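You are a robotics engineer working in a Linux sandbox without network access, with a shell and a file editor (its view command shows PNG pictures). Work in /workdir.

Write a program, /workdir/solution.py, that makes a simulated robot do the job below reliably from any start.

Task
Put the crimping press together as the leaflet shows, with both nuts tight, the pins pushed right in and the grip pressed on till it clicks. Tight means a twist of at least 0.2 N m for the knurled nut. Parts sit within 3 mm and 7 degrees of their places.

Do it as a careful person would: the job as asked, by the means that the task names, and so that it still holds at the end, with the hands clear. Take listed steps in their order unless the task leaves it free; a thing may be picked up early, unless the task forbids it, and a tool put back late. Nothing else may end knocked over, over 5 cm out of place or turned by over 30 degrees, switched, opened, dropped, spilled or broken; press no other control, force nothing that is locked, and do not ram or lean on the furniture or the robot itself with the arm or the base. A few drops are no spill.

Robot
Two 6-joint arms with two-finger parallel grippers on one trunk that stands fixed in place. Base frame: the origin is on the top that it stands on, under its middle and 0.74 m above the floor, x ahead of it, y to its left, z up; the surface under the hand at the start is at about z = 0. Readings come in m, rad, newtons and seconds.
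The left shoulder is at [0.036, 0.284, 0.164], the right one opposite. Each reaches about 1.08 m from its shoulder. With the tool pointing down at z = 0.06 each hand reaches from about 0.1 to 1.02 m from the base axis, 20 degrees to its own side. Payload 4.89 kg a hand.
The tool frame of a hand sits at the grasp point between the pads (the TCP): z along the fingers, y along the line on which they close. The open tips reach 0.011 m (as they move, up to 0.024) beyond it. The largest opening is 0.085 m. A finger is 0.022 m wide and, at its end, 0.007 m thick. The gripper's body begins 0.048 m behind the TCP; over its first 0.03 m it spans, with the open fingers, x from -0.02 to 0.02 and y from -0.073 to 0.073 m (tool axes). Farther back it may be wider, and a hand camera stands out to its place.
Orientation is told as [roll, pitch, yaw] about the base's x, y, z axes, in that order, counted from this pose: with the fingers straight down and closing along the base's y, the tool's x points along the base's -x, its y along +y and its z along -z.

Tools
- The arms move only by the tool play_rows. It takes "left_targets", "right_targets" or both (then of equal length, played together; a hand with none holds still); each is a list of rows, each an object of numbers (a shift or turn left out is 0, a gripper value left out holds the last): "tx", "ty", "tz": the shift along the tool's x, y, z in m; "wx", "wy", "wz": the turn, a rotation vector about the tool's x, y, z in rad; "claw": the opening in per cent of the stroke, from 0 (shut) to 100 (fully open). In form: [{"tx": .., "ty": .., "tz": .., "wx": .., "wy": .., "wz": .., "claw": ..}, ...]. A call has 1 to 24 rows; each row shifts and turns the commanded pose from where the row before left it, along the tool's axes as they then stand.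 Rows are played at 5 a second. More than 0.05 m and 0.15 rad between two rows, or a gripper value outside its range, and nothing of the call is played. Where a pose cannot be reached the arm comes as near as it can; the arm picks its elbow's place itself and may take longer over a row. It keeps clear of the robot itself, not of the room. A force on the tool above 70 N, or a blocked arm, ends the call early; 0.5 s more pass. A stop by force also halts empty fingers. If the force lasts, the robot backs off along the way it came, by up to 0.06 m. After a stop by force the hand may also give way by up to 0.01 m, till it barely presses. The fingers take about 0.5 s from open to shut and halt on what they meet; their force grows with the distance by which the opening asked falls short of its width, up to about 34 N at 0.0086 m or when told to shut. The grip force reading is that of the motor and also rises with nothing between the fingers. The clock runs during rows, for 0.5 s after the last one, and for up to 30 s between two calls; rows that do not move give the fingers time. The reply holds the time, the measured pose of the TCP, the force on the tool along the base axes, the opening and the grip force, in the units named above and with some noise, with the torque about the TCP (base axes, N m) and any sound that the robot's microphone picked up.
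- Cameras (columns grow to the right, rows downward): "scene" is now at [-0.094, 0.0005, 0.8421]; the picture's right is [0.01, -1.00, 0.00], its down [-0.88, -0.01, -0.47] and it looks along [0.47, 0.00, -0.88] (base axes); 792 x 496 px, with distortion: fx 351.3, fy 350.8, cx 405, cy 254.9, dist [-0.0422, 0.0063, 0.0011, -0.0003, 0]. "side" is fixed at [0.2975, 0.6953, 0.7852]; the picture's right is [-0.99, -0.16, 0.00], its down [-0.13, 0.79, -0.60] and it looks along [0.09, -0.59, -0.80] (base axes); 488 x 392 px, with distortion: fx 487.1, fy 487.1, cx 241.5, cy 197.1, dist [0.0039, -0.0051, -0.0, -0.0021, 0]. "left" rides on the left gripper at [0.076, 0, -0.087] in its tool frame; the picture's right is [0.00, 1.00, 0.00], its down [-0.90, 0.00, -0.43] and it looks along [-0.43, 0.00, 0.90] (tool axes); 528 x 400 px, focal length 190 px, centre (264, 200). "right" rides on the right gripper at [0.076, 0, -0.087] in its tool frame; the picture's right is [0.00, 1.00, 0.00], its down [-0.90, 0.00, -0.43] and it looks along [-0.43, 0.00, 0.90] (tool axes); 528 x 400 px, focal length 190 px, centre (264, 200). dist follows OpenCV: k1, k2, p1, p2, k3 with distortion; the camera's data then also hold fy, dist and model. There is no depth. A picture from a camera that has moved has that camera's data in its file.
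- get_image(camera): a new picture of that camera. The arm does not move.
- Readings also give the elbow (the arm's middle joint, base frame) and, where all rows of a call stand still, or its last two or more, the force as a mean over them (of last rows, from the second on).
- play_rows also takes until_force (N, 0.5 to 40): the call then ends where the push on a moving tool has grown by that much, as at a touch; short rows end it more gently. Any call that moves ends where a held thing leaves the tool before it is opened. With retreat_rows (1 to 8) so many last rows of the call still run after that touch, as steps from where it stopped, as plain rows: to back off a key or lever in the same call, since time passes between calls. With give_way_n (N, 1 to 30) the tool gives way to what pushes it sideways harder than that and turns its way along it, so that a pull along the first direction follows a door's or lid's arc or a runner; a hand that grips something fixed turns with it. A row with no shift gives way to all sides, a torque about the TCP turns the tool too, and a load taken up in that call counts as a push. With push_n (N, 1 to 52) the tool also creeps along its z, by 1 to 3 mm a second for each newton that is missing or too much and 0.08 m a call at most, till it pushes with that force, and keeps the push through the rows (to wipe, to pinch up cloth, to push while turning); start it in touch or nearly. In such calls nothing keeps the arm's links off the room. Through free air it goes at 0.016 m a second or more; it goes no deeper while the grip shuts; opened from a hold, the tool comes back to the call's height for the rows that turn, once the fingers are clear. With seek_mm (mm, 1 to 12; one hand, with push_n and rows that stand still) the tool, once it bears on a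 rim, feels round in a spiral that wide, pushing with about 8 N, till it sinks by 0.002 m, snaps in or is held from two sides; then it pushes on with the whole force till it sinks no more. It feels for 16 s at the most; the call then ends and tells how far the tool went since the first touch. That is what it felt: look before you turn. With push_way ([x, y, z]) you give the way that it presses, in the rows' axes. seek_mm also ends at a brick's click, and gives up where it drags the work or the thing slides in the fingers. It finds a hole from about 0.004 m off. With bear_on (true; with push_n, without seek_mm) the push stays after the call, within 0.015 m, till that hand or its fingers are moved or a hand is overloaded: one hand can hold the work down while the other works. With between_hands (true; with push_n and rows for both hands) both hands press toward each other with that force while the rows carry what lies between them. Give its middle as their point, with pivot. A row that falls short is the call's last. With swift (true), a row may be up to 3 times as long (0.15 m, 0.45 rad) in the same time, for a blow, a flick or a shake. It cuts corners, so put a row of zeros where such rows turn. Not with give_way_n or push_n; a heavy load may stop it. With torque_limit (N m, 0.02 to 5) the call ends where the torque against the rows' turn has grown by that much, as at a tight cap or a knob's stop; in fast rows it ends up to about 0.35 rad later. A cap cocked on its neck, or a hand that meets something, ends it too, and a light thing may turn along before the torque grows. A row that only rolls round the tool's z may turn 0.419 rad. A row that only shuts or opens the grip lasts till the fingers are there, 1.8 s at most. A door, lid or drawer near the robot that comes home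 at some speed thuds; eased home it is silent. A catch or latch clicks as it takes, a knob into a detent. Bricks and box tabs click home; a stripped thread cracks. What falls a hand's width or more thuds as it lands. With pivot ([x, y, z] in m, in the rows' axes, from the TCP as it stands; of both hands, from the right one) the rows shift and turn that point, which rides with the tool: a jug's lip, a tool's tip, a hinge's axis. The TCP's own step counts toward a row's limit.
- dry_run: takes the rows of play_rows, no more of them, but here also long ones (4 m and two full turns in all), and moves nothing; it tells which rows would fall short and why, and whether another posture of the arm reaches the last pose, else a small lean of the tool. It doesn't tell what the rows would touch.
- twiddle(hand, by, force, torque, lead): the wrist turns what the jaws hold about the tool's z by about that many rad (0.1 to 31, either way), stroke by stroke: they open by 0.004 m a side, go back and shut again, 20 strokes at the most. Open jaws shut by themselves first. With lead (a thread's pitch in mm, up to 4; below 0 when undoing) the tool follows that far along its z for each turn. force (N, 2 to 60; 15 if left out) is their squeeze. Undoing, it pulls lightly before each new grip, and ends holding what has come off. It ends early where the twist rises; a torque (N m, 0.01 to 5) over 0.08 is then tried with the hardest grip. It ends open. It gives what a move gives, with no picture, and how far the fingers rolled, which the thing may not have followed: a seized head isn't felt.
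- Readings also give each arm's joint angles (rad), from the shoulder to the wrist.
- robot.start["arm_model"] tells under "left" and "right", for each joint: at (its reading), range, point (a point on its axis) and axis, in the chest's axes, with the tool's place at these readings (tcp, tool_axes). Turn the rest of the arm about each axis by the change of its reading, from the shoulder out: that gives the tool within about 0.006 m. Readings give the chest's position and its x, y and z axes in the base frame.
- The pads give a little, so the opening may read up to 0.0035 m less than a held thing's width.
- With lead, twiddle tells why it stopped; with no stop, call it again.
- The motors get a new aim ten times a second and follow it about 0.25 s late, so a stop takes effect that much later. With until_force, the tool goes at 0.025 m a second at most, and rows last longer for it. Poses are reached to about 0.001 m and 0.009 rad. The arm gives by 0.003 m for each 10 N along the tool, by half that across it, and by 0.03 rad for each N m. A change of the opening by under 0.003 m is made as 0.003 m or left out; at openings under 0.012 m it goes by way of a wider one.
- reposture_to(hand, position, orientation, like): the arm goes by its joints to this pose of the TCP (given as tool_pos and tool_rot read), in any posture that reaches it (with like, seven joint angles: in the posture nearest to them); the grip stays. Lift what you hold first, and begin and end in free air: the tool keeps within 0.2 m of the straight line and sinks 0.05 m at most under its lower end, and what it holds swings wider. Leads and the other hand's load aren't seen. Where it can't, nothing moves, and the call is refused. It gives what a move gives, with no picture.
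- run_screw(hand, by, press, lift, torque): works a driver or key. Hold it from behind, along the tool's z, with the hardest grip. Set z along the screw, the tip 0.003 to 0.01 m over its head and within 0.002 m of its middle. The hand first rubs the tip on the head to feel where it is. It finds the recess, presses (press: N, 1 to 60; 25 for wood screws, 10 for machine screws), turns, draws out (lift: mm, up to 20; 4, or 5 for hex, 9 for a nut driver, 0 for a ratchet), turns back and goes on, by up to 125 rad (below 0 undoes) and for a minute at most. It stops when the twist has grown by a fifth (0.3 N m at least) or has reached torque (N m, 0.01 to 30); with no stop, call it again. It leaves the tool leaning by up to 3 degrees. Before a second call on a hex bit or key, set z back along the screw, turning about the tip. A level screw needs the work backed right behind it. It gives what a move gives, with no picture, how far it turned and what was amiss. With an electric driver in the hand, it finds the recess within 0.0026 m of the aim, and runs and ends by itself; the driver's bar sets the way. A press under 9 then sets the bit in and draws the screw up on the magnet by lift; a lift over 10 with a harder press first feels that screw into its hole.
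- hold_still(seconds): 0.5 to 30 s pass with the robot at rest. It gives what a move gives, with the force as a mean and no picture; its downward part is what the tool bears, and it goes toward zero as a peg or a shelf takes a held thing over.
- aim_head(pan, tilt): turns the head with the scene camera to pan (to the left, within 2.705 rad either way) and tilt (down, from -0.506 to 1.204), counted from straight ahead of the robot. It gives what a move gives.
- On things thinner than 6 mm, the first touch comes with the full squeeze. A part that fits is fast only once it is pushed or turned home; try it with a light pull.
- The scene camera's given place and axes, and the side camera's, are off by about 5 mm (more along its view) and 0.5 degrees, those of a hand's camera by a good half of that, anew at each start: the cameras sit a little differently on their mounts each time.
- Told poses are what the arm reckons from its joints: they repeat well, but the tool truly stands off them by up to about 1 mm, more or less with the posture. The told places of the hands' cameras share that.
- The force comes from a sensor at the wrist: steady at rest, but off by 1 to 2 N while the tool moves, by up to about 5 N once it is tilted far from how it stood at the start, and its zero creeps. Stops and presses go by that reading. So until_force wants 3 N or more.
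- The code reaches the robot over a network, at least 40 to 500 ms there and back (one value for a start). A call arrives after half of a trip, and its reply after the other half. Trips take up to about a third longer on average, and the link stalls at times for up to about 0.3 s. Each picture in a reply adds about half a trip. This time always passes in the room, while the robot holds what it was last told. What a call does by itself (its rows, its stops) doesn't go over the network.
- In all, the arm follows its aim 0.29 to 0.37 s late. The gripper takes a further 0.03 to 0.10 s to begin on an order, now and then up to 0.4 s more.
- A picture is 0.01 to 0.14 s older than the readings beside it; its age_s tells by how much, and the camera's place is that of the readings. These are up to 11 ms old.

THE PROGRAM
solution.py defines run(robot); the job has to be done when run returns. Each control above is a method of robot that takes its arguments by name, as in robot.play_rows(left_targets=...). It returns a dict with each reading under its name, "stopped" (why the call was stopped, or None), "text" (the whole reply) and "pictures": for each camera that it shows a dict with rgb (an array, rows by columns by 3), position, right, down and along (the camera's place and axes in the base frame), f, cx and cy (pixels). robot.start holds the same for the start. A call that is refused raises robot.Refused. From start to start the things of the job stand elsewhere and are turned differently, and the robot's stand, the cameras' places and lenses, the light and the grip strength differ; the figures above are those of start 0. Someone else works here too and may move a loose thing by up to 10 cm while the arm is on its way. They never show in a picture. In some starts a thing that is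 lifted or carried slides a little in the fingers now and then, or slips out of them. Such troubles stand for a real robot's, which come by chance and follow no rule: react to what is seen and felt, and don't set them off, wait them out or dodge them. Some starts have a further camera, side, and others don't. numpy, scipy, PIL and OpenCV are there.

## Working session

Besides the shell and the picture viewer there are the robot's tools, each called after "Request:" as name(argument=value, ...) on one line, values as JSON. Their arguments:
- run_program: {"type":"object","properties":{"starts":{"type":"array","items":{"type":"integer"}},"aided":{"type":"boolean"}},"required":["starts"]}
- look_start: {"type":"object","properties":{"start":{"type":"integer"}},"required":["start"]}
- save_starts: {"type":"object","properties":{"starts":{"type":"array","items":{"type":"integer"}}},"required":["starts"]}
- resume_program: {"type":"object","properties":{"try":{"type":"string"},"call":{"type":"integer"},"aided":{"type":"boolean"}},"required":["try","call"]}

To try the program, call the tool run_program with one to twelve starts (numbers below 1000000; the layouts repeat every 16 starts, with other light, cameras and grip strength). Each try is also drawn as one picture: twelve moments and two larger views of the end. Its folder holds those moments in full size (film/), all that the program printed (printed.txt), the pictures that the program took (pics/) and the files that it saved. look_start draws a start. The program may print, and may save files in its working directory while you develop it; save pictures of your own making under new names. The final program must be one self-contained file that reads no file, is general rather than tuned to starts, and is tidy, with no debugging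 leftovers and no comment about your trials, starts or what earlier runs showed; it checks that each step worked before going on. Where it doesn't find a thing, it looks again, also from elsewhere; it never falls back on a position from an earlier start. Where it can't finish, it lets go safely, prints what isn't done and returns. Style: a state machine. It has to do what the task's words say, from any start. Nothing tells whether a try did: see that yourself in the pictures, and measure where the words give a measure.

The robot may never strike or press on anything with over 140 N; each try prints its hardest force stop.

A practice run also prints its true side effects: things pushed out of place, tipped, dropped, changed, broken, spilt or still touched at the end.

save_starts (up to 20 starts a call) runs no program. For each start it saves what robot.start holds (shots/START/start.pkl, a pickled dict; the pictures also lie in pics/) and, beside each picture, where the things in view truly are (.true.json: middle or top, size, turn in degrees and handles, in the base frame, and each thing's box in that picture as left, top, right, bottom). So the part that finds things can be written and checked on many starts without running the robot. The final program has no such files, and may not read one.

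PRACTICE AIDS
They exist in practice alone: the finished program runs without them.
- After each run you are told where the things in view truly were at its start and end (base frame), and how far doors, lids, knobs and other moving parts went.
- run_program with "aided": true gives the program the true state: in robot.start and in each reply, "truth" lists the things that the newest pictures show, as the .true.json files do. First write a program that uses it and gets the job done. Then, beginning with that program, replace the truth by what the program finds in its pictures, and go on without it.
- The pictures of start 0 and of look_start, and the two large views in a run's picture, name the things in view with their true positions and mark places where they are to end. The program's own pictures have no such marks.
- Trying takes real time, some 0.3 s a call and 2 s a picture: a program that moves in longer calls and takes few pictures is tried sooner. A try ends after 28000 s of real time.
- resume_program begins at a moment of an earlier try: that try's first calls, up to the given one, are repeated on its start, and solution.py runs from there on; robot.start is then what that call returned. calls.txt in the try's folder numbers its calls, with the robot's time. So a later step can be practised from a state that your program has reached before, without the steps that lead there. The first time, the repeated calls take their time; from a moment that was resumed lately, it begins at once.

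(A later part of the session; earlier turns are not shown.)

```bash
cd /workdir && wc -l src/*.py dev/*.py && cat src/00_head.py src/10_shape.py
```

```text
  101 src/00_head.py
  109 src/10_shape.py
  119 src/20_kit.py
   34 src/25_steps.py
  131 src/30_hand.py
   68 src/40_world.py
  229 src/50_picture.py
  205 src/55_find.py
  170 src/60_arm.py
  169 src/65_plan.py
   40 dev/base0.py
   80 dev/bundle.py
   22 dev/e1.py
   48 dev/e2.py
   51 dev/e3.py
   18 dev/e5.py
   49 dev/lib.py
   20 dev/m1.py
   22 dev/m2.py
   27 dev/m3.py
   25 dev/m4.py
   18 dev/m5.py
 1755 total
"""Assemble the crimping press.  Lengths are in mm, angles in rad, forces in N."""
import functools
import itertools
from collections import namedtuple

import cv2
import numpy as np
from scipy.optimize import linear_sum_assignment
from scipy.spatial import ConvexHull
from scipy.spatial.distance import cdist
from scipy.spatial.transform import Rotation

X, Y, Z = np.eye(3)
DEG = np.pi / 180


# ---------------------------------------------------------------- poses (4 x 4 matrices)

def unit(v):
    return np.asarray(v, float) / np.linalg.norm(v)


def cross(a, b):
    return a[..., [1, 2, 0]] * b[..., [2, 0, 1]] - a[..., [2, 0, 1]] * b[..., [1, 2, 0]]


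def pose(position=(0, 0, 0), axes=None):
    T = np.eye(4)
    T[:3, 3] = position
    if axes is not None:
        T[:3, :3] = axes
    return T


def shift(x=0.0, y=0.0, z=0.0):
    return pose((x, y, z))


def turn(vector):
    return pose(axes=cv2.Rodrigues(np.asarray(vector, float))[0])


def turn_of(T):
    return Rotation.from_matrix(T[:3, :3]).as_rotvec()


def inverse(T):
    return pose(-T[:3, :3].T @ T[:3, 3], T[:3, :3].T)


def apply(T, points):
    return np.asarray(points, float) @ T[:3, :3].T + T[:3, 3]


def angle(a, b):
    return np.arctan2(np.linalg.norm(cross(a, b)), np.dot(a, b))


def swing(a, b):
    """The least turn that takes direction a to direction b."""
    axis = cross(a, b)
    if np.linalg.norm(axis) < 1e-9:
        axis = cross(a, X if abs(unit(a)[0]) < 0.9 else Y)
    return turn(unit(axis) * angle(a, b))


def turned_in_place(T, rotation):
    return pose(T[:3, 3], rotation[:3, :3] @ T[:3, :3])


def heading(v):
    return np.arctan2(v[1], v[0])


def wrap(a):
    return (a + np.pi) % (2 * np.pi) - np.pi


def distance(A, B):
    return np.linalg.norm(A[:3, 3] - B[:3, 3])


def twist(A, B):
    """The angle between two poses."""
    return np.arccos(np.clip(((A[:3, :3] * B[:3, :3]).sum() - 1) / 2, -1, 1))


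def line(A, B, step=46.0):
    """Evenly spaced poses after A, up to B."""
    count = int(max(distance(A, B) / step, twist(A, B) / min(0.14, step / 130))) + 1
    way, spin = B[:3, 3] - A[:3, 3], turn_of(inverse(A) @ B)
    return [pose(way * share) @ A @ turn(spin * share) for share in np.arange(1, count + 1) / count]


def hanging(yaw=0.0, pitch=0.0, roll=0.0):
    """The tool's orientation, counted from fingers straight down with the camera toward the robot."""
    return turn(yaw * Z) @ turn(pitch * Y) @ turn(roll * X) @ np.diag([-1.0, 1, -1, 1])


class Trouble(Exception):
    """A step did not go as planned."""


# ---------------------------------------------------------------- shapes

def box(xs, ys, zs):
    return np.array(list(itertools.product(xs, ys, zs)), float)


def lathe(profile, at=np.eye(4), sides=28):
    """Corners of a convex solid of revolution about z, from (radius, z) pairs."""
    a = np.arange(sides) * 2 * np.pi / sides
    return apply(at, [(1.003 * r * np.cos(t), 1.003 * r * np.sin(t), z) for r, z in profile for t in a])


def rod(radius, z0, z1, at=np.eye(4)):
    return lathe([(radius, z0), (radius, z1)], at)


def slab(outline, axis, ends):
    """Corners of a convex outline drawn out along one axis."""
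    return np.array([np.insert(np.array(p, float), axis, e) for p in outline for e in ends])


class Shape:
    """Convex pieces and rims of holes, with sample points on the edges that a camera can see."""

    def __init__(self, pieces, rims=(), spacing=2.0):
        self.pieces = pieces
        self.corners = np.vstack(pieces)
        self.middle = (self.corners.min(0) + self.corners.max(0)) / 2
        self.radius = np.linalg.norm(self.corners - self.middle, axis=1).max()
        self.bounds = np.array([(corners.min(0), corners.max(0)) for corners in pieces])
        self.planes = []
        samples = []
        for corners in pieces:
            hull = ConvexHull(corners)
            self.planes.append(np.unique(hull.equations.round(4), axis=0))
            normals = hull.equations[:, :3]
            for i, j in zip(*np.nonzero(hull.neighbors > np.arange(len(normals))[:, None])):
                n1, n2 = normals[i], normals[hull.neighbors[i, j]]
                if n1 @ n2 > 0.9999:
                    continue
                a, b = corners[np.delete(hull.simplices[i], j)]
                length = np.linalg.norm(b - a)
                count = max(1, round(length / spacing))
                samples += [(*(a + (b - a) * (k + 0.5) / count), *(b - a) / length, *n1, *n2,
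                             n1 @ n2 < 0.95, length / count) for k in range(count)]
        for centre, normal, radius in rims:
            frame = pose(centre) @ swing(Z, normal)
            count = max(16, round(2 * np.pi * radius / spacing))
            for a in np.arange(count) * 2 * np.pi / count:
                out = frame[:3, :2] @ (np.cos(a), np.sin(a))
                samples.append((*(centre + radius * out), *cross(normal, out), *normal, *normal,
                                True, 2 * np.pi * radius / count))
        table = np.array(samples, float)
        self.points, self.tangents, self.n1, self.n2 = (table[:, k:k + 3] for k in (0, 3, 6, 9))
        self.sharp, self.lengths = table[:, 12] > 0, table[:, 13]

    def hides(self, points, eye, grow=-0.3):
        """Which points lie behind the shape as seen from the eye (all in the shape's frame)."""
        hidden = np.zeros(len(points), bool)
        low, high = np.minimum(points.min(0, initial=np.inf), eye), np.maximum(points.max(0, initial=-np.inf), eye)
        for k in np.nonzero(((self.bounds[:, 0] - grow < high) & (self.bounds[:, 1] + grow > low)).all(1))[0]:
            planes = self.planes[k]
            start = planes[:, :3] @ points.T + (planes[:, 3:] - grow)
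            end = planes[:, :3] @ eye + planes[:, 3] - grow
            rise, facing = start / -(abs(end[:, None]) + 1e-9), end > 0
            hidden |= -rise[~facing].min(0, initial=0) < rise[facing].min(0, initial=np.inf)
        return hidden

    def contour(self, eye):
        """Points, tangents and lengths of the visible edges, and which of them are outline."""
        sight = eye - self.points
        sight /= np.linalg.norm(sight, axis=1)[:, None]
        f1, f2 = (sight * self.n1).sum(1), (sight * self.n2).sum(1)
        outline = f1 * f2 < 0
        keep = np.nonzero(outline | self.sharp & (np.minimum(f1, f2) > 0.15))[0]
        keep = keep[~self.hides(self.points[keep], eye)]
        tangents, smooth = self.tangents[keep], ~self.sharp[keep]
        flat = cross(sight[keep], self.n1[keep] + self.n2[keep])
        along = (tangents * flat).sum(1)
        tangents = np.where(smooth[:, None], flat / 2, tangents * np.where(along < 0, -1, 1)[:, None])
        return self.points[keep], tangents, self.lengths[keep] * np.where(smooth, abs(along) / 2, 1), outline[keep]

    def gap(self, points, radii, least):
        """The smaller of least and the distance to the nearest ball (a little short near corners)."""
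        low, high = points.min(0) - radii.max(), points.max(0) + radii.max()
        for (a, b), planes in zip(self.bounds, self.planes):
            if np.maximum(a - high, low - b).max() < least:
                boxed = np.linalg.norm(np.maximum(np.maximum(a - points, points - b), 0), axis=1) - radii
                near = boxed < max(least, 0.01)
                if near.any():
                    faced = (points[near] @ planes[:, :3].T + planes[:, 3]).max(1) - radii[near]
                    least = min(least, np.where(boxed[near] > 0, np.maximum(faced, boxed[near]), faced).min())
        return least

    def skin(self):
        return np.vstack([skin_of(corners, 3.0) for corners in self.pieces])


def skin_of(corners, spacing):
    """Points strewn over the surface of a convex piece, its corners among them."""
    points = [corners]
    for triangle in corners[ConvexHull(corners).simplices]:
        n = int(np.linalg.norm(triangle - np.roll(triangle, 1, 0), axis=1).max() / spacing) + 1
        points.append(np.array([(i, j, n - i - j) for i in range(n + 1) for j in range(n + 1 - i)]) / n @ triangle)
    points = np.vstack(points)
    return points[np.unique(np.floor(points / spacing), axis=0, return_index=True)[1]]
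```

```bash
cd /workdir && cat src/20_kit.py src/25_steps.py src/30_hand.py
```

```text
# ---------------------------------------------------------------- the kit
# Press frame: origin on the table under the middle between the posts, x away from the robot, y to its left.

BOARD_TOP, BASE_TOP, SHOULDER, STUD_TOP = 9.0, 33.0, 125.0, 156.0
POST_Y, DIE_PIN_X = 76.0, -26.0
LEVER_RISE = 20 * DEG
SIDES = (1, -1)


def rail(side, inner, lead_in, zs):
    outline = [(-18, 28), (18, 28), (18, inner), (-15, inner), (-18, inner + lead_in)]
    return slab([(x, side * y) for x, y in outline], 2, zs)


POSTS = Shape([box((18, 25), (-28, 28), (BASE_TOP, 41.6))]
              + [rail(s, 12.6, 2.2, (38.5, 41.6)) for s in SIDES]
              + [rail(s, 18.6, 2.2, (BASE_TOP, 38.5)) for s in SIDES]
              + [rod(7, BASE_TOP, SHOULDER, shift(y=s * POST_Y)) for s in SIDES]
              + [rod(3.9, SHOULDER, STUD_TOP, shift(y=s * POST_Y)) for s in SIDES], spacing=3.0)
BASE = Shape([box((-58, 42), (-100, 100), (BOARD_TOP, BASE_TOP))] + POSTS.pieces,
             [(np.array([DIE_PIN_X, 0, BASE_TOP]), Z, 4.2)], spacing=3.0)
BOARD = Shape([box((-110, 180), (-380, 380), (0, BOARD_TOP))], spacing=8.0)
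HOLDERS = Shape([box((129, 157), (160, 250), (BOARD_TOP, 55)),
                 box((104, 126), (-203, -164), (BOARD_TOP, 26)), box((108, 122), (-168, -164), (26, 33)),
                 slab([(-202, BOARD_TOP), (-222, BOARD_TOP), (-222, 36), (-202, 29)], 0, (108, 122)),
                 box((20, 24), (-184, -166), (BOARD_TOP, 23)), box((48, 52), (-184, -166), (BOARD_TOP, 23))])
ROOM = Shape([slab([(202, 0), (352, 266), (362, 266), (410, 0)], 1, (-212, 212)),
              box((405, 500), (-750, 1200), (0, 1500)), box((-700, 500), (-750, -645), (0, 1500))], spacing=100.0)
TABLE = Shape([box((-700, 500), (-750, 1200), (-50, 0))], spacing=100.0)

Site = namedtuple('Site', 'centre closing width depths cost')
Site.__doc__ = 'A place to grip a part; the finger tips reach past its centre by one of the depths.'


class Kind:
    """One sort of part.  Round ones are turned about their z axis, which is up in the leaflet."""

    def __init__(self, name, colour, shape, sites, lies_on, round_=True, flips=(), count=1, home=None):
        self.name, self.colour, self.shape, self.sites = name, colour, shape, sites
        self.round, self.count, self.home = round_, count, home
        self.symmetries = [np.eye(4)] + [pose(shape.middle) @ turn(np.pi * a) @ pose(-shape.middle) for a in flips]
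        self.sure = 0.05 if colour == 'steel' else 0.12
        self.leeway = 21 if colour == 'steel' else 15 if shape.radius > 26 else 8
        self.downs = [self.resting_side(side) for side in lies_on]
        self.rest = self.downs[0][0]

    def resting_side(self, side):
        """The way down when the part lies on that side, and the turn after which it looks the same again."""
        faces = ConvexHull(self.shape.corners - self.shape.middle).equations
        down = max(faces[faces[:, :3] @ side > 0.9], key=lambda face: face[3])[:3]
        if self.round and abs(down[2]) > 0.99:
            return down, 0
        return down, np.pi if any(S[:3, :3] @ down @ down > 0.9 for S in self.symmetries[1:]) or (
            self.round and len(self.symmetries) > 1) else 2 * np.pi


def band(z, radius, depths, cost=0.0):
    return Site(z * Z, Y, 2 * radius, depths, cost)


def bore(radius, *heights):
    """Rims of a bore along z; the first height is that of a face that looks up."""
    return [(z * Z, s * Z, radius) for z, s in zip(heights, SIDES)]


def ball(radius, z):
    return lathe([(radius * np.cos(a), z + radius * np.sin(a)) for a in np.linspace(-0.9, np.pi / 2, 10)], sides=24)


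def head_shape():
    cheek = [(-21, 14), (21, 14), (21, 32.5), (13, 40), (-13, 40), (-21, 32.5)]
    return Shape([box((-15.4, 15.4), (-92, 92), (0, 14)), box((-7.4, 7.4), (16.5, 21), (14, 32)),
                  slab([(-16.7, 14), (-37, 14), (-37, 39.3), (-16.7, 32)], 0, (-7.4, 7.4))]
                 + [slab(cheek, 0, (s * 7.4, s * 15.4)) for s in SIDES],
                 [(np.array([0, s * POST_Y, z]), n, 4.3) for s in SIDES for z, n in ((14, Z), (0, -Z))]
                 + [(np.array([s * 15.4, 0, 27]), s * X, 4.2) for s in SIDES])


DIE = Kind('anvil die', 'dark', Shape([box((-17.5, 17.5), (-18, 18), (0, 5)), box((-17.5, 17.5), (-11.8, 11.8), (5, 22))]),
           [Site(16 * Z, Y, 23.6, (5.5, 4), 0), Site(12 * Z, X, 35, (6, 3), 2)], [-Z, Z, X, Y], False, [Z])
DIE_PIN = Kind('die pin', 'brass', Shape([rod(4, 0, 14), rod(7, 14, 32)], spacing=1.5), [band(25, 7, (6, 4))],
               [X, Z, -Z], home=shift(143, 180, 41))
SEAT = Kind('spring seat', 'dark', Shape([rod(12, 0, 12)], bore(7.1, 12, 0), 1.5),
            [band(6, 12, (4.2, 2.5, 7))], [-Z, X], flips=[X], count=2)
SPRING = Kind('return spring', 'red', Shape([rod(10.3, 0.7, 39.3)], bore(7.7, 39.3, 0.7)),
              [band(32, 10.5, (6, 3)), band(8, 10.5, (6, 3), 1), band(20, 10.5, (7,), 1)], [-Z, X], flips=[X], count=2)
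BUSH = Kind('guide bush', 'brass', Shape([rod(13, 0, 4), lathe([(9.5, 4), (9.5, 18.5), (8.3, 20)])], bore(7.1, 20, 0), 1.5),
            [band(13, 9.5, (7.2, 4)), band(2, 13, (6, 3), 3)], [-Z, Z, X], count=2)
RAM = Kind('ram plate', 'red',
           Shape([box((-15, 15), (-92, 92), (0, 16))],
                 [(np.array([0, s * POST_Y, z]), n, 9.7 if s else 6.1) for s in (-1, 0, 1) for z, n in ((16, Z), (0, -Z))]),
           [Site(np.array([0, y, 8]), X, 30, (6, 3), abs(y) / 15) for y in (0, 15, -15, 35, -35)]
           + [Site(8 * Z, Z, 16, (6,), 3)], [-Z, X], False, [X, Y, Z])
PUNCH = Kind('crimping punch', 'steel',
             Shape([lathe([(2.3, 0), (5.9, 8), (5.9, 40)]), lathe([(9, 40), (9, 49), (8, 50)])], spacing=1.5),
             [band(45, 9, (4, 6.5)), band(24, 6, (4, 7), 3)], [-Z, Z, X])
CAP = Kind('thrust cap', 'dark', Shape([rod(12.8, 0, 12), rod(6, 12, 31)], [(0 * Z, -Z, 9.3)], 1.5),
           [band(23, 6, (9, 5)), band(6, 12.8, (4.2, 2.5, 8), 1)], [-Z, Z, X])
HEAD = Kind('press head', 'green', head_shape(),
            [Site(np.array([0, y, 24]), X, 30.8, (14, 8), abs(y) / 8) for y in (0, 8, -8)]
            + [Site(np.array([0, y, 7]), X, 30.8, (5,), 4) for y in (35, -35)] + [Site(20 * Z, Z, 40, (6,), 4)],
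            [-Z, X, -X], False)
NUT = Kind('knurled nut', 'brass', Shape([rod(8, 0, 4), rod(12.6, 4, 15)], bore(4.1, 15, 0), 1.5),
           [band(9, 12.7, (5.5, 3, 8))], [-Z, Z, X], count=2)
LEVER = Kind('cam lever', 'steel',
             Shape([rod(16, -7, 7, swing(Z, X)), rod(4.5, 15, 115, swing(Z, -Y))],
                   [(np.array([s * 7, 1.7, -4.7]), s * X, 4.2) for s in SIDES]),
             [Site(-y * Y, X, 9, (5, 3), abs(y - 52) / 20) for y in (52, 62, 75)]
             + [Site(0 * Z, X, 14, (5,), 4), Site(-40 * Y, Z, 9, (3,), 4)]
             + [Site(-60 * Y, unit(X + s * Z), 9, (3,), 4) for s in SIDES], [X, -X], False,
             home=shift(115, -185, 29) @ turn(-LEVER_RISE * X))
PIVOT_PIN = Kind('pivot pin', 'brass', Shape([lathe([(3, 0), (4, 1.5), (4, 37)]), rod(9, 37, 52)], spacing=1.5),
                 [band(45.5, 9, (5, 3, 7))], [X, Z], home=shift(56, -175, 25) @ swing(Z, -X))
GRIP = Kind('grip', 'dark', Shape([rod(8.5, 0, 22), ball(13, 31)], [(0 * Z, -Z, 4.7)], 1.5),
            [band(9, 8.5, (5, 3)), band(31, 13, (6, 9), 1)], [-Z, X])
KINDS = (DIE, DIE_PIN, SEAT, SPRING, BUSH, RAM, PUNCH, CAP, HEAD, NUT, LEVER, PIVOT_PIN, GRIP)
SEARCH_ORDER = ([RAM], [HEAD], [SPRING], [BUSH, NUT, DIE_PIN, PIVOT_PIN], [DIE, SEAT, CAP, GRIP], [LEVER], [PUNCH])


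# ---------------------------------------------------------------- the leaflet

class Step:
    """A part's place in the press frame, the way in which it goes there, and over how long a run.

    A part may be let go `drop` short of its place, and held with the tool up to `lean` off the vertical.
    """

    def __init__(self, kind, place, run, way=-Z, drop=0.0, lean=50 * DEG, push=6.0):
        self.kind, self.place, self.run, self.way = kind, place, run, way
        self.drop, self.lean, self.push = drop, lean, push


def on_posts(kind, z, **more):
    return [Step(kind, shift(0, s * POST_Y, z), STUD_TOP - z, **more) for s in SIDES]


PIVOT_Z = 152.0
LEVER_PLACE = shift(z=PIVOT_Z + 5) @ turn(-LEVER_RISE * X)
LEAFLET = [Step(DIE, shift(0.5, 0, BASE_TOP), 39, X, lean=25 * DEG),
           Step(DIE_PIN, shift(DIE_PIN_X, 0, 19), 14),
           *on_posts(SEAT, 33, drop=62),
           *on_posts(SPRING, 45, drop=45),
           *on_posts(BUSH, 85, drop=10),
           Step(RAM, shift(z=89), STUD_TOP - 89, lean=15 * DEG),
           Step(PUNCH, shift(z=65), 40, drop=12),
           Step(CAP, shift(z=106), 9),
           Step(HEAD, shift(z=SHOULDER), STUD_TOP - SHOULDER, lean=15 * DEG),
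           *on_posts(NUT, 139, lean=1 * DEG),
           Step(LEVER, LEVER_PLACE, 24),
           Step(PIVOT_PIN, shift(21.6, 0, PIVOT_Z) @ swing(Z, -X), 37, X),
           Step(GRIP, LEVER_PLACE @ shift(y=-99) @ swing(Z, -Y), 16, LEVER_PLACE[:3, 1])]


# ---------------------------------------------------------------- the robot's own shape

STROKE = 85.2
CAMERA = shift(76, 0, -87) @ turn(-0.4445 * Y) @ turn(np.pi / 2 * Z)
POLE_BALLS = np.linspace((-15, 0, 0, 45), (-60, 0, 850, 45), 26)
HAND_BALLS = np.array([(79, 0, -97, 22), (55, 0, -110, 12), (-42, 0, -101, 28), (0, 0, -105, 42), (0, 0, -140, 42)], float)
ROUGH_HAND = np.vstack([HAND_BALLS, [(0, y, z, r) for s in SIDES for y, z, r in ((s * 35, -65, 35), (s * 45, -10, 22))]])


def tip_reach(opening):
    """How far the finger tips lie beyond the TCP."""
    return np.sqrt(57.15 ** 2 - (opening / 2 - 6) ** 2) - 32.9


def pad(opening, side):
    tip = tip_reach(opening)
    return box((-11, 11), side * (opening / 2 + np.array([0.2, 6.8])), (tip - 37.5, tip))


@functools.lru_cache(None)
def hand_pieces(opening):
    y, tip = opening / 2, tip_reach(opening)
    knuckle = (60 + 8 * np.sqrt(opening / STROKE), -63 - 0.3 * opening)
    outlines = [(9.5, [(y + 6, tip - 7), (y + 12, tip - 7), (y + 13.5, tip - 40), (y + 6, tip - 40)]),
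                (14, [(y + 2, tip - 38), (y + 13, tip - 38), (y + 29, tip - 45), (y + 22, tip - 53), (y + 2, tip - 48)]),
                (12, [(y + 29, tip - 45), (y + 19, tip - 50), (knuckle[0] - 14, knuckle[1] - 4), knuckle]),
                (19.5, [(y + 2, tip - 46), (y + 13, tip - 50), (20, -82), (7, -80)])]
    pieces = [slab([(-22, -48), (22, -48), (41, -70), (38, -95), (-38, -95), (-41, -70)], 0, (-18, 18))]
    for s in SIDES:
        pieces += [pad(opening, s)] + [slab([(s * a, b) for a, b in outline], 0, (-half, half)) for half, outline in outlines]
    return pieces


@functools.lru_cache(None)
def hand_shape(opening):
    return Shape(hand_pieces(opening), spacing=100.0)


@functools.lru_cache(None)
def hand_balls(opening):
    """The hand as rows of x, y, z, radius; the rough parts behind the fingers get some slack."""
    points = np.vstack([skin_of(corners, 4.0 if corners[:, 2].min() > -35 else 7.0) for corners in hand_pieces(opening)])
    return np.vstack([np.c_[points, np.where(points[:, 2] < tip_reach(opening) - 39, 1.5, 0.0)], HAND_BALLS])


def balls_along(capsules, step=35.0):
    return np.vstack([np.linspace((*a, r), (*b, r), int(np.linalg.norm(b - a) / step) + 2) for a, b, r in capsules])


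def placed(T, balls):
    return np.c_[apply(T, balls[:, :3]), balls[:, 3]]


def gap_between(a, b):
    return (cdist(a[:, :3], b[:, :3]) - a[:, 3:] - b[:, 3]).min()


class Linkage:
    """Kinematics of one arm, elbow up, from the robot's own description of it."""

    def __init__(self, model, chest):
        points = chest + 1000 * np.array(model['point'])
        self.foot = points[0] * (1, 1, 0)
        self.height = points[1][2]
        self.upper, self.fore, self.wrist, self.flange = 425.0, 392.0, 100.0, 242.0
        self.offset = 134.0 * np.sign(-self.foot[1])
        self.ranges = np.array(model['range'])

    def frame(self, pan):
        return np.array([np.cos(pan), np.sin(pan), 0]), np.array([-np.sin(pan), np.cos(pan), 0])

    def solve(self, T, strict=True):
        """Pan, lift, bend and the wrist's nod, cock and spin for a tool pose, or None."""
        centre = T[:3, 3] - self.flange * T[:3, 2] - self.foot
        if np.hypot(*centre[:2]) < abs(self.offset) + 15:
            return None
        pan = heading(centre) - np.arcsin(self.offset / np.hypot(*centre[:2]))
        ahead, across = self.frame(pan)
        cock = np.arcsin(T[:3, 2] @ across)
        if abs(cock) > 1.2:
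            return None
        link = unit(cross(T[:3, 2], across))
        first = centre - self.wrist * link
        out, up = first @ ahead, first[2] - self.height
        cosine = (out ** 2 + up ** 2 - self.upper ** 2 - self.fore ** 2) / (2 * self.upper * self.fore)
        bend = np.arccos(np.clip(cosine, -1, 1))
        lift = np.arctan2(out, up) - np.arctan2(self.fore * np.sin(bend), self.upper + self.fore * np.cos(bend))
        nod = np.arctan2(link[2], link @ ahead)
        spin = np.arctan2(-T[:3, 1] @ link, -T[:3, 0] @ link)
        joints = np.array([pan, lift, 0, bend, lift + bend + nod, np.pi / 2, spin])
        inside = (joints > self.ranges[:, 0] + 0.05) & (joints < self.ranges[:, 1] - 0.05)
        if strict and not (bend > 0.3 and inside[[0, 1, 3, 4, 6]].all()):
            return None
        return np.array([pan, lift, bend, nod, cock, spin])

    def axes(self, pan, nod, cock, spin):
        return (turn(pan * Z) @ turn(-nod * Y) @ turn(cock * X) @ hanging(spin))[:3, :3]

    def links(self, T, posture):
        """Balls that fill the shoulder and upper arm, the forearm, and the wrist."""
        pan, lift, bend, nod = posture[:4]
        ahead, across = self.frame(pan)
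        inward = across * np.sign(self.offset)
        shoulder = self.foot + self.height * Z
        elbow = shoulder + self.upper * (np.sin(lift) * ahead + np.cos(lift) * Z)
        first = elbow + self.fore * (np.sin(lift + bend) * ahead + np.cos(lift + bend) * Z)
        centre = T[:3, 3] - self.flange * T[:3, 2]
        link = np.cos(nod) * ahead + np.sin(nod) * Z
        root = [(self.foot + 20 * Z, self.foot + 60 * Z, 68), (self.foot + 60 * Z, shoulder + 20 * Z, 60),
                (shoulder + 38 * inward, shoulder + 158 * inward, 60), (shoulder + 138 * inward, elbow + 138 * inward, 50)]
        fore = [(elbow + 27 * inward, elbow + 147 * inward, 56), (elbow + 7 * inward, first + 7 * inward, 40)]
        wrist = [(first - 13 * inward, first + 127 * inward, 40), (centre - 120 * link, centre, 40),
                 (centre - 20 * T[:3, 2], centre + 100 * T[:3, 2], 40)]
        return balls_along(root), balls_along(fore), balls_along(wrist)

    def sweep(self, A, B):
        """Tool poses from A to B, swung round the arm's foot, or None if either is out of reach."""
        a, b = self.solve(A), self.solve(B)
        if a is None or b is None:
            return None
        ends = [np.r_[heading(T[:3, 3] - self.foot), np.hypot(*(T[:3, 3] - self.foot)[:2]), T[2, 3], q[[0, 3, 4, 5]]]
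                for T, q in ((A, a), (B, b))]
        poses = []
        for way, out, z, *wrist in np.linspace(*ends, 41):
            poses.append(pose(self.foot + (out * np.cos(way), out * np.sin(way), z), self.axes(*wrist)))
        need = max(max(distance(p, q) / 46, np.linalg.norm(turn_of(inverse(p) @ q)) / 0.14) for p, q in zip(poses, poses[1:]))
        count = int(40 * need) + 1
        return [pose(self.foot + (out * np.cos(way), out * np.sin(way), z), self.axes(*wrist))
                for way, out, z, *wrist in np.linspace(*ends, count + 1)[1:]]
```

```bash
cd /workdir && cat src/40_world.py src/50_picture.py
```

```text
# ---------------------------------------------------------------- what stands where

class Thing:
    """One part, with its pose as last seen."""

    def __init__(self, kind, T):
        self.kind, self.shape, self.pose = kind, kind.shape, T
        self.fitted = False

    @property
    def centre(self):
        return apply(self.pose, self.shape.middle)


class World:
    """The press frame, and the parts that are in no hand."""

    def __init__(self, frame, feet):
        self.frame, self.feet = frame, feet
        self.things, self.in_hand = [], []

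    def lacks(self, kind):
        return kind.count - sum(t.kind is kind for t in self.things + self.in_hand)

    def bodies(self, skip=()):
        fixtures = [(shape, self.frame) for shape in (BASE, BOARD, HOLDERS, ROOM, TABLE) if shape not in skip]
        return fixtures + [(t.shape, t.pose) for t in self.things if t not in skip]

    def gap(self, balls, skip=(), least=30.0):
        """How near the balls come to anything, up to least."""
        middle = balls[:, :3].mean(0)
        reach = (np.linalg.norm(balls[:, :3] - middle, axis=1) + balls[:, 3]).max()
        for shape, T in self.bodies(skip):
            if np.linalg.norm(apply(T, shape.middle) - middle) < shape.radius + reach + least:
                least = shape.gap((balls[:, :3] - T[:3, 3]) @ T[:3, :3], balls[:, 3], least)
        return least

    def ground(self, points):
        """The height of the table, the board or the base under the points."""
        local = apply(inverse(self.frame), points)[..., :2]
        on = [((local > low[:2]) & (local < high[:2])).all(-1) for low, high in (BASE.bounds[0], BOARD.bounds[0])]
        return np.select(on, (BASE_TOP, BOARD_TOP), 0.0)

    def is_open(self, points):
        """Which points lie over the table, and not under the robot or the leaflet."""
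        x, y, _ = np.moveaxis(apply(inverse(self.frame), points), -1, 0)
        beside = np.min([np.linalg.norm((points - foot)[..., :2], axis=-1) for foot in self.feet], 0) > 80
        return beside & (x < 400) & (abs(y) < 640) & ((x < 200) | (abs(y) > 215))

    def board_edge(self, point):
        """The outward direction of the board's nearest edge, and the distance from it."""
        local, (low, high) = apply(inverse(self.frame), point), BOARD.bounds[0]
        beyond = np.r_[(local - high)[:2], (low - local)[:2]]
        return self.frame[:3, :3] @ (X, Y, -X, -Y)[beyond.argmax()], abs(beyond.max())

    def dropped(self, shape, T):
        """The pose let down on to the ground."""
        skin = apply(T, shape.skin)
        return shift(z=(self.ground(skin) - skin[:, 2]).max()) @ T

    def gap_to_rest(self, kind, T):
        """How far a part floats over the fixtures (above 0) or is sunk in them; 0 in its holder."""
        if kind.home is not None and distance(T, self.frame @ kind.home) < 15:
            return 0.0
        skin = apply(T, kind.shape.skin)
        return self.gap(np.c_[skin, np.zeros(len(skin))], self.things)


# ---------------------------------------------------------------- pictures

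def ramp(value, low, high):
    return np.clip((value - low) / (high - low), 0, 1)


def sample(image, pixels):
    """The image's values at an array of pixels."""
    flat = np.float32(pixels).reshape(-1, pixels.shape[-2], 2)
    return cv2.remap(image, flat, None, cv2.INTER_LINEAR).reshape(pixels.shape[:-1] + image.shape[2:])


def colour_cues(rgb):
    """For each colour of the kit, a map from 0 to 1 of where the picture has it."""
    r, g, b = cv2.split(np.log(cv2.GaussianBlur(np.float32(rgb), (0, 0), 0.7) + 6))
    light = (r + 2 * g + b) / 4
    around = cv2.morphologyEx(cv2.resize(light, None, fx=0.25, fy=0.25, interpolation=cv2.INTER_AREA),
                              cv2.MORPH_CLOSE, np.ones((15, 15), np.uint8))
    shade = cv2.resize(around, light.shape[::-1]) - light
    red = ramp(r - g - 0.25 * np.maximum(g - b - 0.4, 0), 0.28, 0.42)
    green = ramp(g - r, 0.22, 0.4) * ramp(g - b, 0, 0.08)
    brass = ramp(g - b, 0.56, 0.76) * (1 - red)
    plain = (1 - red) * (1 - green) * (1 - brass)
    return {'red': red, 'green': green, 'brass': brass, 'dark': plain * ramp(shade, 0.4, 0.85),
            'grey': plain * ramp(r - b, 0.36, 0.2)}


def in_sight(points, eye, bodies):
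    """Which points lie behind none of the bodies."""
    ranges = np.linalg.norm(points - eye, axis=1)
    rays, shown = (points - eye) / ranges[:, None], np.ones(len(points), bool)
    for shape, T in bodies:
        local_eye, local_rays = (eye - T[:3, 3]) @ T[:3, :3], rays @ T[:3, :3]
        offset = shape.middle - local_eye
        toward = local_rays @ offset
        along = np.clip(toward, 0, ranges)
        near = shown & (offset @ offset - 2 * along * toward + along ** 2 < (shape.radius + 1) ** 2)
        if near.any():
            shown[near] = ~shape.hides(local_eye + (ranges[near, None] - 2.5) * local_rays[near], local_eye, 0.5)
    return shown


class Estimate:
    """A pose that fits may change, with the spread that it is known to beforehand.

    Changes are counted as shift and turn along the axes, and about the origin, of the frame `about`.
    """

    def __init__(self, T, spread=None, about=None):
        self.pose, self.spread = T, spread
        self.about = T if about is None else about
        self.moved = np.zeros(6)

    def change(self, step):
        new = self.about @ pose(step[:3]) @ turn(step[3:])
        self.pose, self.about = new @ inverse(self.about) @ self.pose, pose(new[:3, 3], self.about[:3, :3])
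        self.moved += step


class Picture:
    """A picture from a hand's camera, with the hand as it stood."""

    def __init__(self, shot, tool, mount, opening):
        self.rgb, self.tool, self.mount, self.opening = shot['rgb'], tool, mount, opening
        self.f, self.middle = shot['f'], np.array([shot['cx'], shot['cy']]) - 0.5
        self.size = np.array(self.rgb.shape[1::-1])
        self.bodies = [(hand_shape(round(opening)), tool)]
        smooth = cv2.GaussianBlur(np.sqrt(self.rgb / np.float32(255)), (0, 0), 0.7)
        self.slopes = [cv2.Sobel(smooth, -1, *order) / 8 for order in ((1, 0), (0, 1))]

    @property
    def pose(self):
        return self.tool @ self.mount.pose

    def cues(self):
        cues = colour_cues(self.rgb)
        grey = cues.pop('grey') * cv2.erode(self.cover(self.wood), np.ones((5, 5), np.uint8))
        edges = np.tanh(np.sqrt(sum(slope ** 2 for slope in self.slopes).sum(2)) / 0.05)
        return {**cues, 'dark': np.maximum(cues['dark'], 0.7 * grey), 'steel': np.maximum(grey, edges)}

    def past_hand(self):
        return 1 - self.cover(self.bodies)

    def project(self, local):
        """Pixels of points given in the camera's frame."""
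        return self.middle + self.f * local[..., :2] / np.maximum(local[..., 2:], 1)

    def pixels(self, points):
        return self.project(apply(inverse(self.pose), points))

    def cover(self, bodies):
        """A mask of the pixels that the bodies cover."""
        mask = np.zeros(self.size[::-1], np.uint8)
        for shape, T in bodies:
            for corners in shape.pieces:
                local = apply(inverse(self.pose) @ T, corners)
                front, back = local[local[:, 2] > 10], local[local[:, 2] <= 10, None]
                if len(front):
                    cuts = front + (back - front) * (front[:, 2:] - 10) / (front[:, 2:] - back[..., 2:])
                    outline = self.project(np.vstack([front, cuts.reshape(-1, 3)]))
                    cv2.fillConvexPoly(mask, cv2.convexHull(np.int32(8 * outline)), 1, shift=3)
        return mask

    def shows(self, points, bodies):
        """Which points lie in the picture and behind neither the hand nor the bodies."""
        inside = (abs(self.pixels(points) - self.size / 2) < self.size / 2 - 3).all(1)
        return inside & in_sight(points, self.pose[:3, 3], self.bodies + list(bodies))

    def steepness(self, pixels, normals):
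        """How strongly the picture changes across the normals."""
        across = sum(sample(slope, pixels) * np.float32(normals[..., k, None]) for k, slope in enumerate(self.slopes))
        return np.sqrt(np.einsum('...k,...k', across, across))


class Sighting:
    """The edges that a shape should show in a picture, in the pose carrier @ estimate.pose.

    The bodies may hide it; with None, not even the hand does.
    """

    def __init__(self, picture, shape, estimate, bodies=(), carrier=np.eye(4), weight=1.0):
        self.picture, self.shape, self.estimate = picture, shape, estimate
        self.bodies, self.carrier, self.weight = bodies, carrier, weight

    def edges(self):
        """Edge points in the camera's frame, their pixels, outward normals and lengths there, and which are outline."""
        picture, T = self.picture, self.carrier @ self.estimate.pose
        seen = inverse(picture.pose) @ T
        points, tangents, lengths, outline = self.shape.contour(inverse(seen)[:3, 3])
        if self.bodies is not None and len(points):
            shown = picture.shows(apply(T, points), self.bodies)
            points, tangents, lengths, outline = (values[shown] for values in (points, tangents, lengths, outline))
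        local = apply(seen, points)
        pixels = picture.project(local)
        along = picture.project(apply(seen, points + 0.01 * tangents)) - pixels
        stretch = np.linalg.norm(along, axis=1) + 1e-9
        normals = along[:, ::-1] * (-1, 1) / stretch[:, None]
        return local, pixels, normals, np.minimum(lengths * stretch / 0.01, 4), outline

    def support(self, shifts, colour=None, every=1):
        """For each shift of the shape, rough evidence for it in the picture."""
        local, _, normals, lengths, outline = (values[::every] for values in self.edges())
        if len(local) < 3:
            return np.zeros(len(shifts))
        picture = self.picture
        pixels = picture.project(local + (shifts @ (inverse(picture.pose) @ self.carrier)[:3, :3].T)[:, None])
        steep, aside = picture.steepness(pixels, normals), picture.steepness(pixels, normals[:, ::-1] * (-1, 1))
        evidence = np.tanh((steep - 0.8 * aside) / (0.025 if colour == 'steel' else 0.04)) - 0.35
        if colour not in (None, 'steel'):
            inside, outside = (sample(picture.cues[colour], pixels + side * normals) for side in (-1.6, 1.6))
            evidence += 0.4 * outline * (inside - outside) + 0.2 * (inside - 0.7)
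        return evidence @ lengths

    def nearest_edges(self, pixels, normals, reach):
        """Offsets along the normals to the picture's nearest edges, and how clear these are, from 0 to 1."""
        steps = np.linspace(-reach, reach, 13 if reach < 4 else 25)
        steep = self.picture.steepness(pixels[:, None] + steps[:, None] * normals[:, None], normals[:, None])
        before, here, after = steep[:, :-2], steep[:, 1:-1], steep[:, 2:]
        merit = np.where((here >= before) & (here > after), np.sqrt(here) * np.exp(-(steps[1:-1] / reach) ** 2), 0)
        peak = steps[1:-1][merit.argmax(1)]
        around = pixels + (peak + np.c_[[-0.7, 0, 0.7]])[..., None] * normals
        low, top, high = self.picture.steepness(around, normals)
        top_aside = self.picture.steepness(around[1], normals[:, ::-1] * (-1, 1))
        offsets = peak + 0.7 * np.clip(0.5 * (low - high) / np.minimum(low - 2 * top + high, -1e-9), -0.7, 0.7)
        return offsets, (merit.max(1) > 0) * np.tanh(np.maximum(top - 0.7 * top_aside - 0.002, 0) / 0.018)

    def agreement(self, colour=None):
        """The evidence for the shape just where it is, from its edges and its colour; and the length of its edges."""
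        _, pixels, normals, lengths, outline = self.edges()
        if len(pixels) < 3:
            return 0.0, 0.0
        offsets, clear = self.nearest_edges(pixels, normals, 2.5)
        evidence = (clear * np.exp(-(offsets / 1.1) ** 2) - np.where(outline, 0.35, 0.3)) @ lengths
        if colour not in (None, 'steel'):
            covered = self.picture.cover([(self.shape, self.carrier @ self.estimate.pose)])
            x, y, w, h = cv2.boundingRect(covered)
            area = np.s_[y:y + h, x:x + w]
            filled = ((self.picture.cues[colour][area] - 0.35) * covered[area] * self.picture.past_hand[area]).sum()
            evidence += filled * np.linalg.norm(self.picture.pose[:3, 3] - (self.carrier @ self.estimate.pose)[:3, 3]) / 1500
        return evidence, lengths.sum()

    def matches(self, reach):
        """Offsets to the picture's nearest edges, their weights, and how they answer to the estimate and the mount."""
        local, pixels, normals, lengths, _ = self.edges()
        if len(local) < 3:
            return None
        picture = self.picture
        offsets, clear = self.nearest_edges(pixels, normals, reach)
        pull = np.c_[normals, -(normals * local[:, :2]).sum(1) / local[:, 2]] * (picture.f / local[:, 2:])
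        answers = []
        for frame in (inverse(picture.pose) @ self.carrier @ self.estimate.about,
                      inverse(picture.mount.pose) @ picture.mount.about):
            answers.append(np.c_[pull @ frame[:3, :3], cross(local - frame[:3, 3], pull) @ frame[:3, :3]])
        return offsets, self.weight * lengths * clear ** 2 / 4, answers[0], -answers[1]


def adjust(sightings, estimates, reaches=(4, 3, 2, 2)):
    """Change the estimates so that the edges of the sightings meet those in the pictures."""
    stiffness = np.concatenate([np.array(e.spread, float) ** -2 for e in estimates])
    for reach in reaches:
        rows = [np.zeros((0, 2 + len(stiffness)))]
        for sighting in sightings:
            found = sighting.matches(reach)
            if found:
                offsets, weights, by_pose, by_mount = found
                rows.append(np.column_stack([offsets, weights] + [
                    by_pose * (e is sighting.estimate) + by_mount * (e is sighting.picture.mount) for e in estimates]))
        offsets, weights, J = np.split(np.vstack(rows), (1, 2), axis=1)
        moved, step = np.concatenate([e.moved for e in estimates]), np.zeros(len(stiffness))
        for tolerance in np.array([1, 0.6, 0.4, 0.3, 0.25]) * reach:
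            w = weights / (1 + ((offsets - J @ step[:, None]) / tolerance) ** 2) / 0.5 ** 2
            step = np.linalg.solve(J.T @ (J * w) + np.diag(stiffness), (J * w).T @ offsets[:, 0] - stiffness * moved)
        for estimate, part in zip(estimates, step.reshape(-1, 6)):
            estimate.change(part)


def lattice(step, *spans):
    """Shifts along x, y and z, each up to its span either way."""
    return np.stack(np.meshgrid(*[step * np.arange(-(s // step), s // step + 1) for s in spans]), -1).reshape(-1, 3)


def agreement(sightings, colour=None):
    """The summed evidence of the sightings, and its share of the length of their edges."""
    evidence, length = np.sum([s.agreement(colour) for s in sightings] + [(0, 30)], 0)
    return evidence, evidence / length
```

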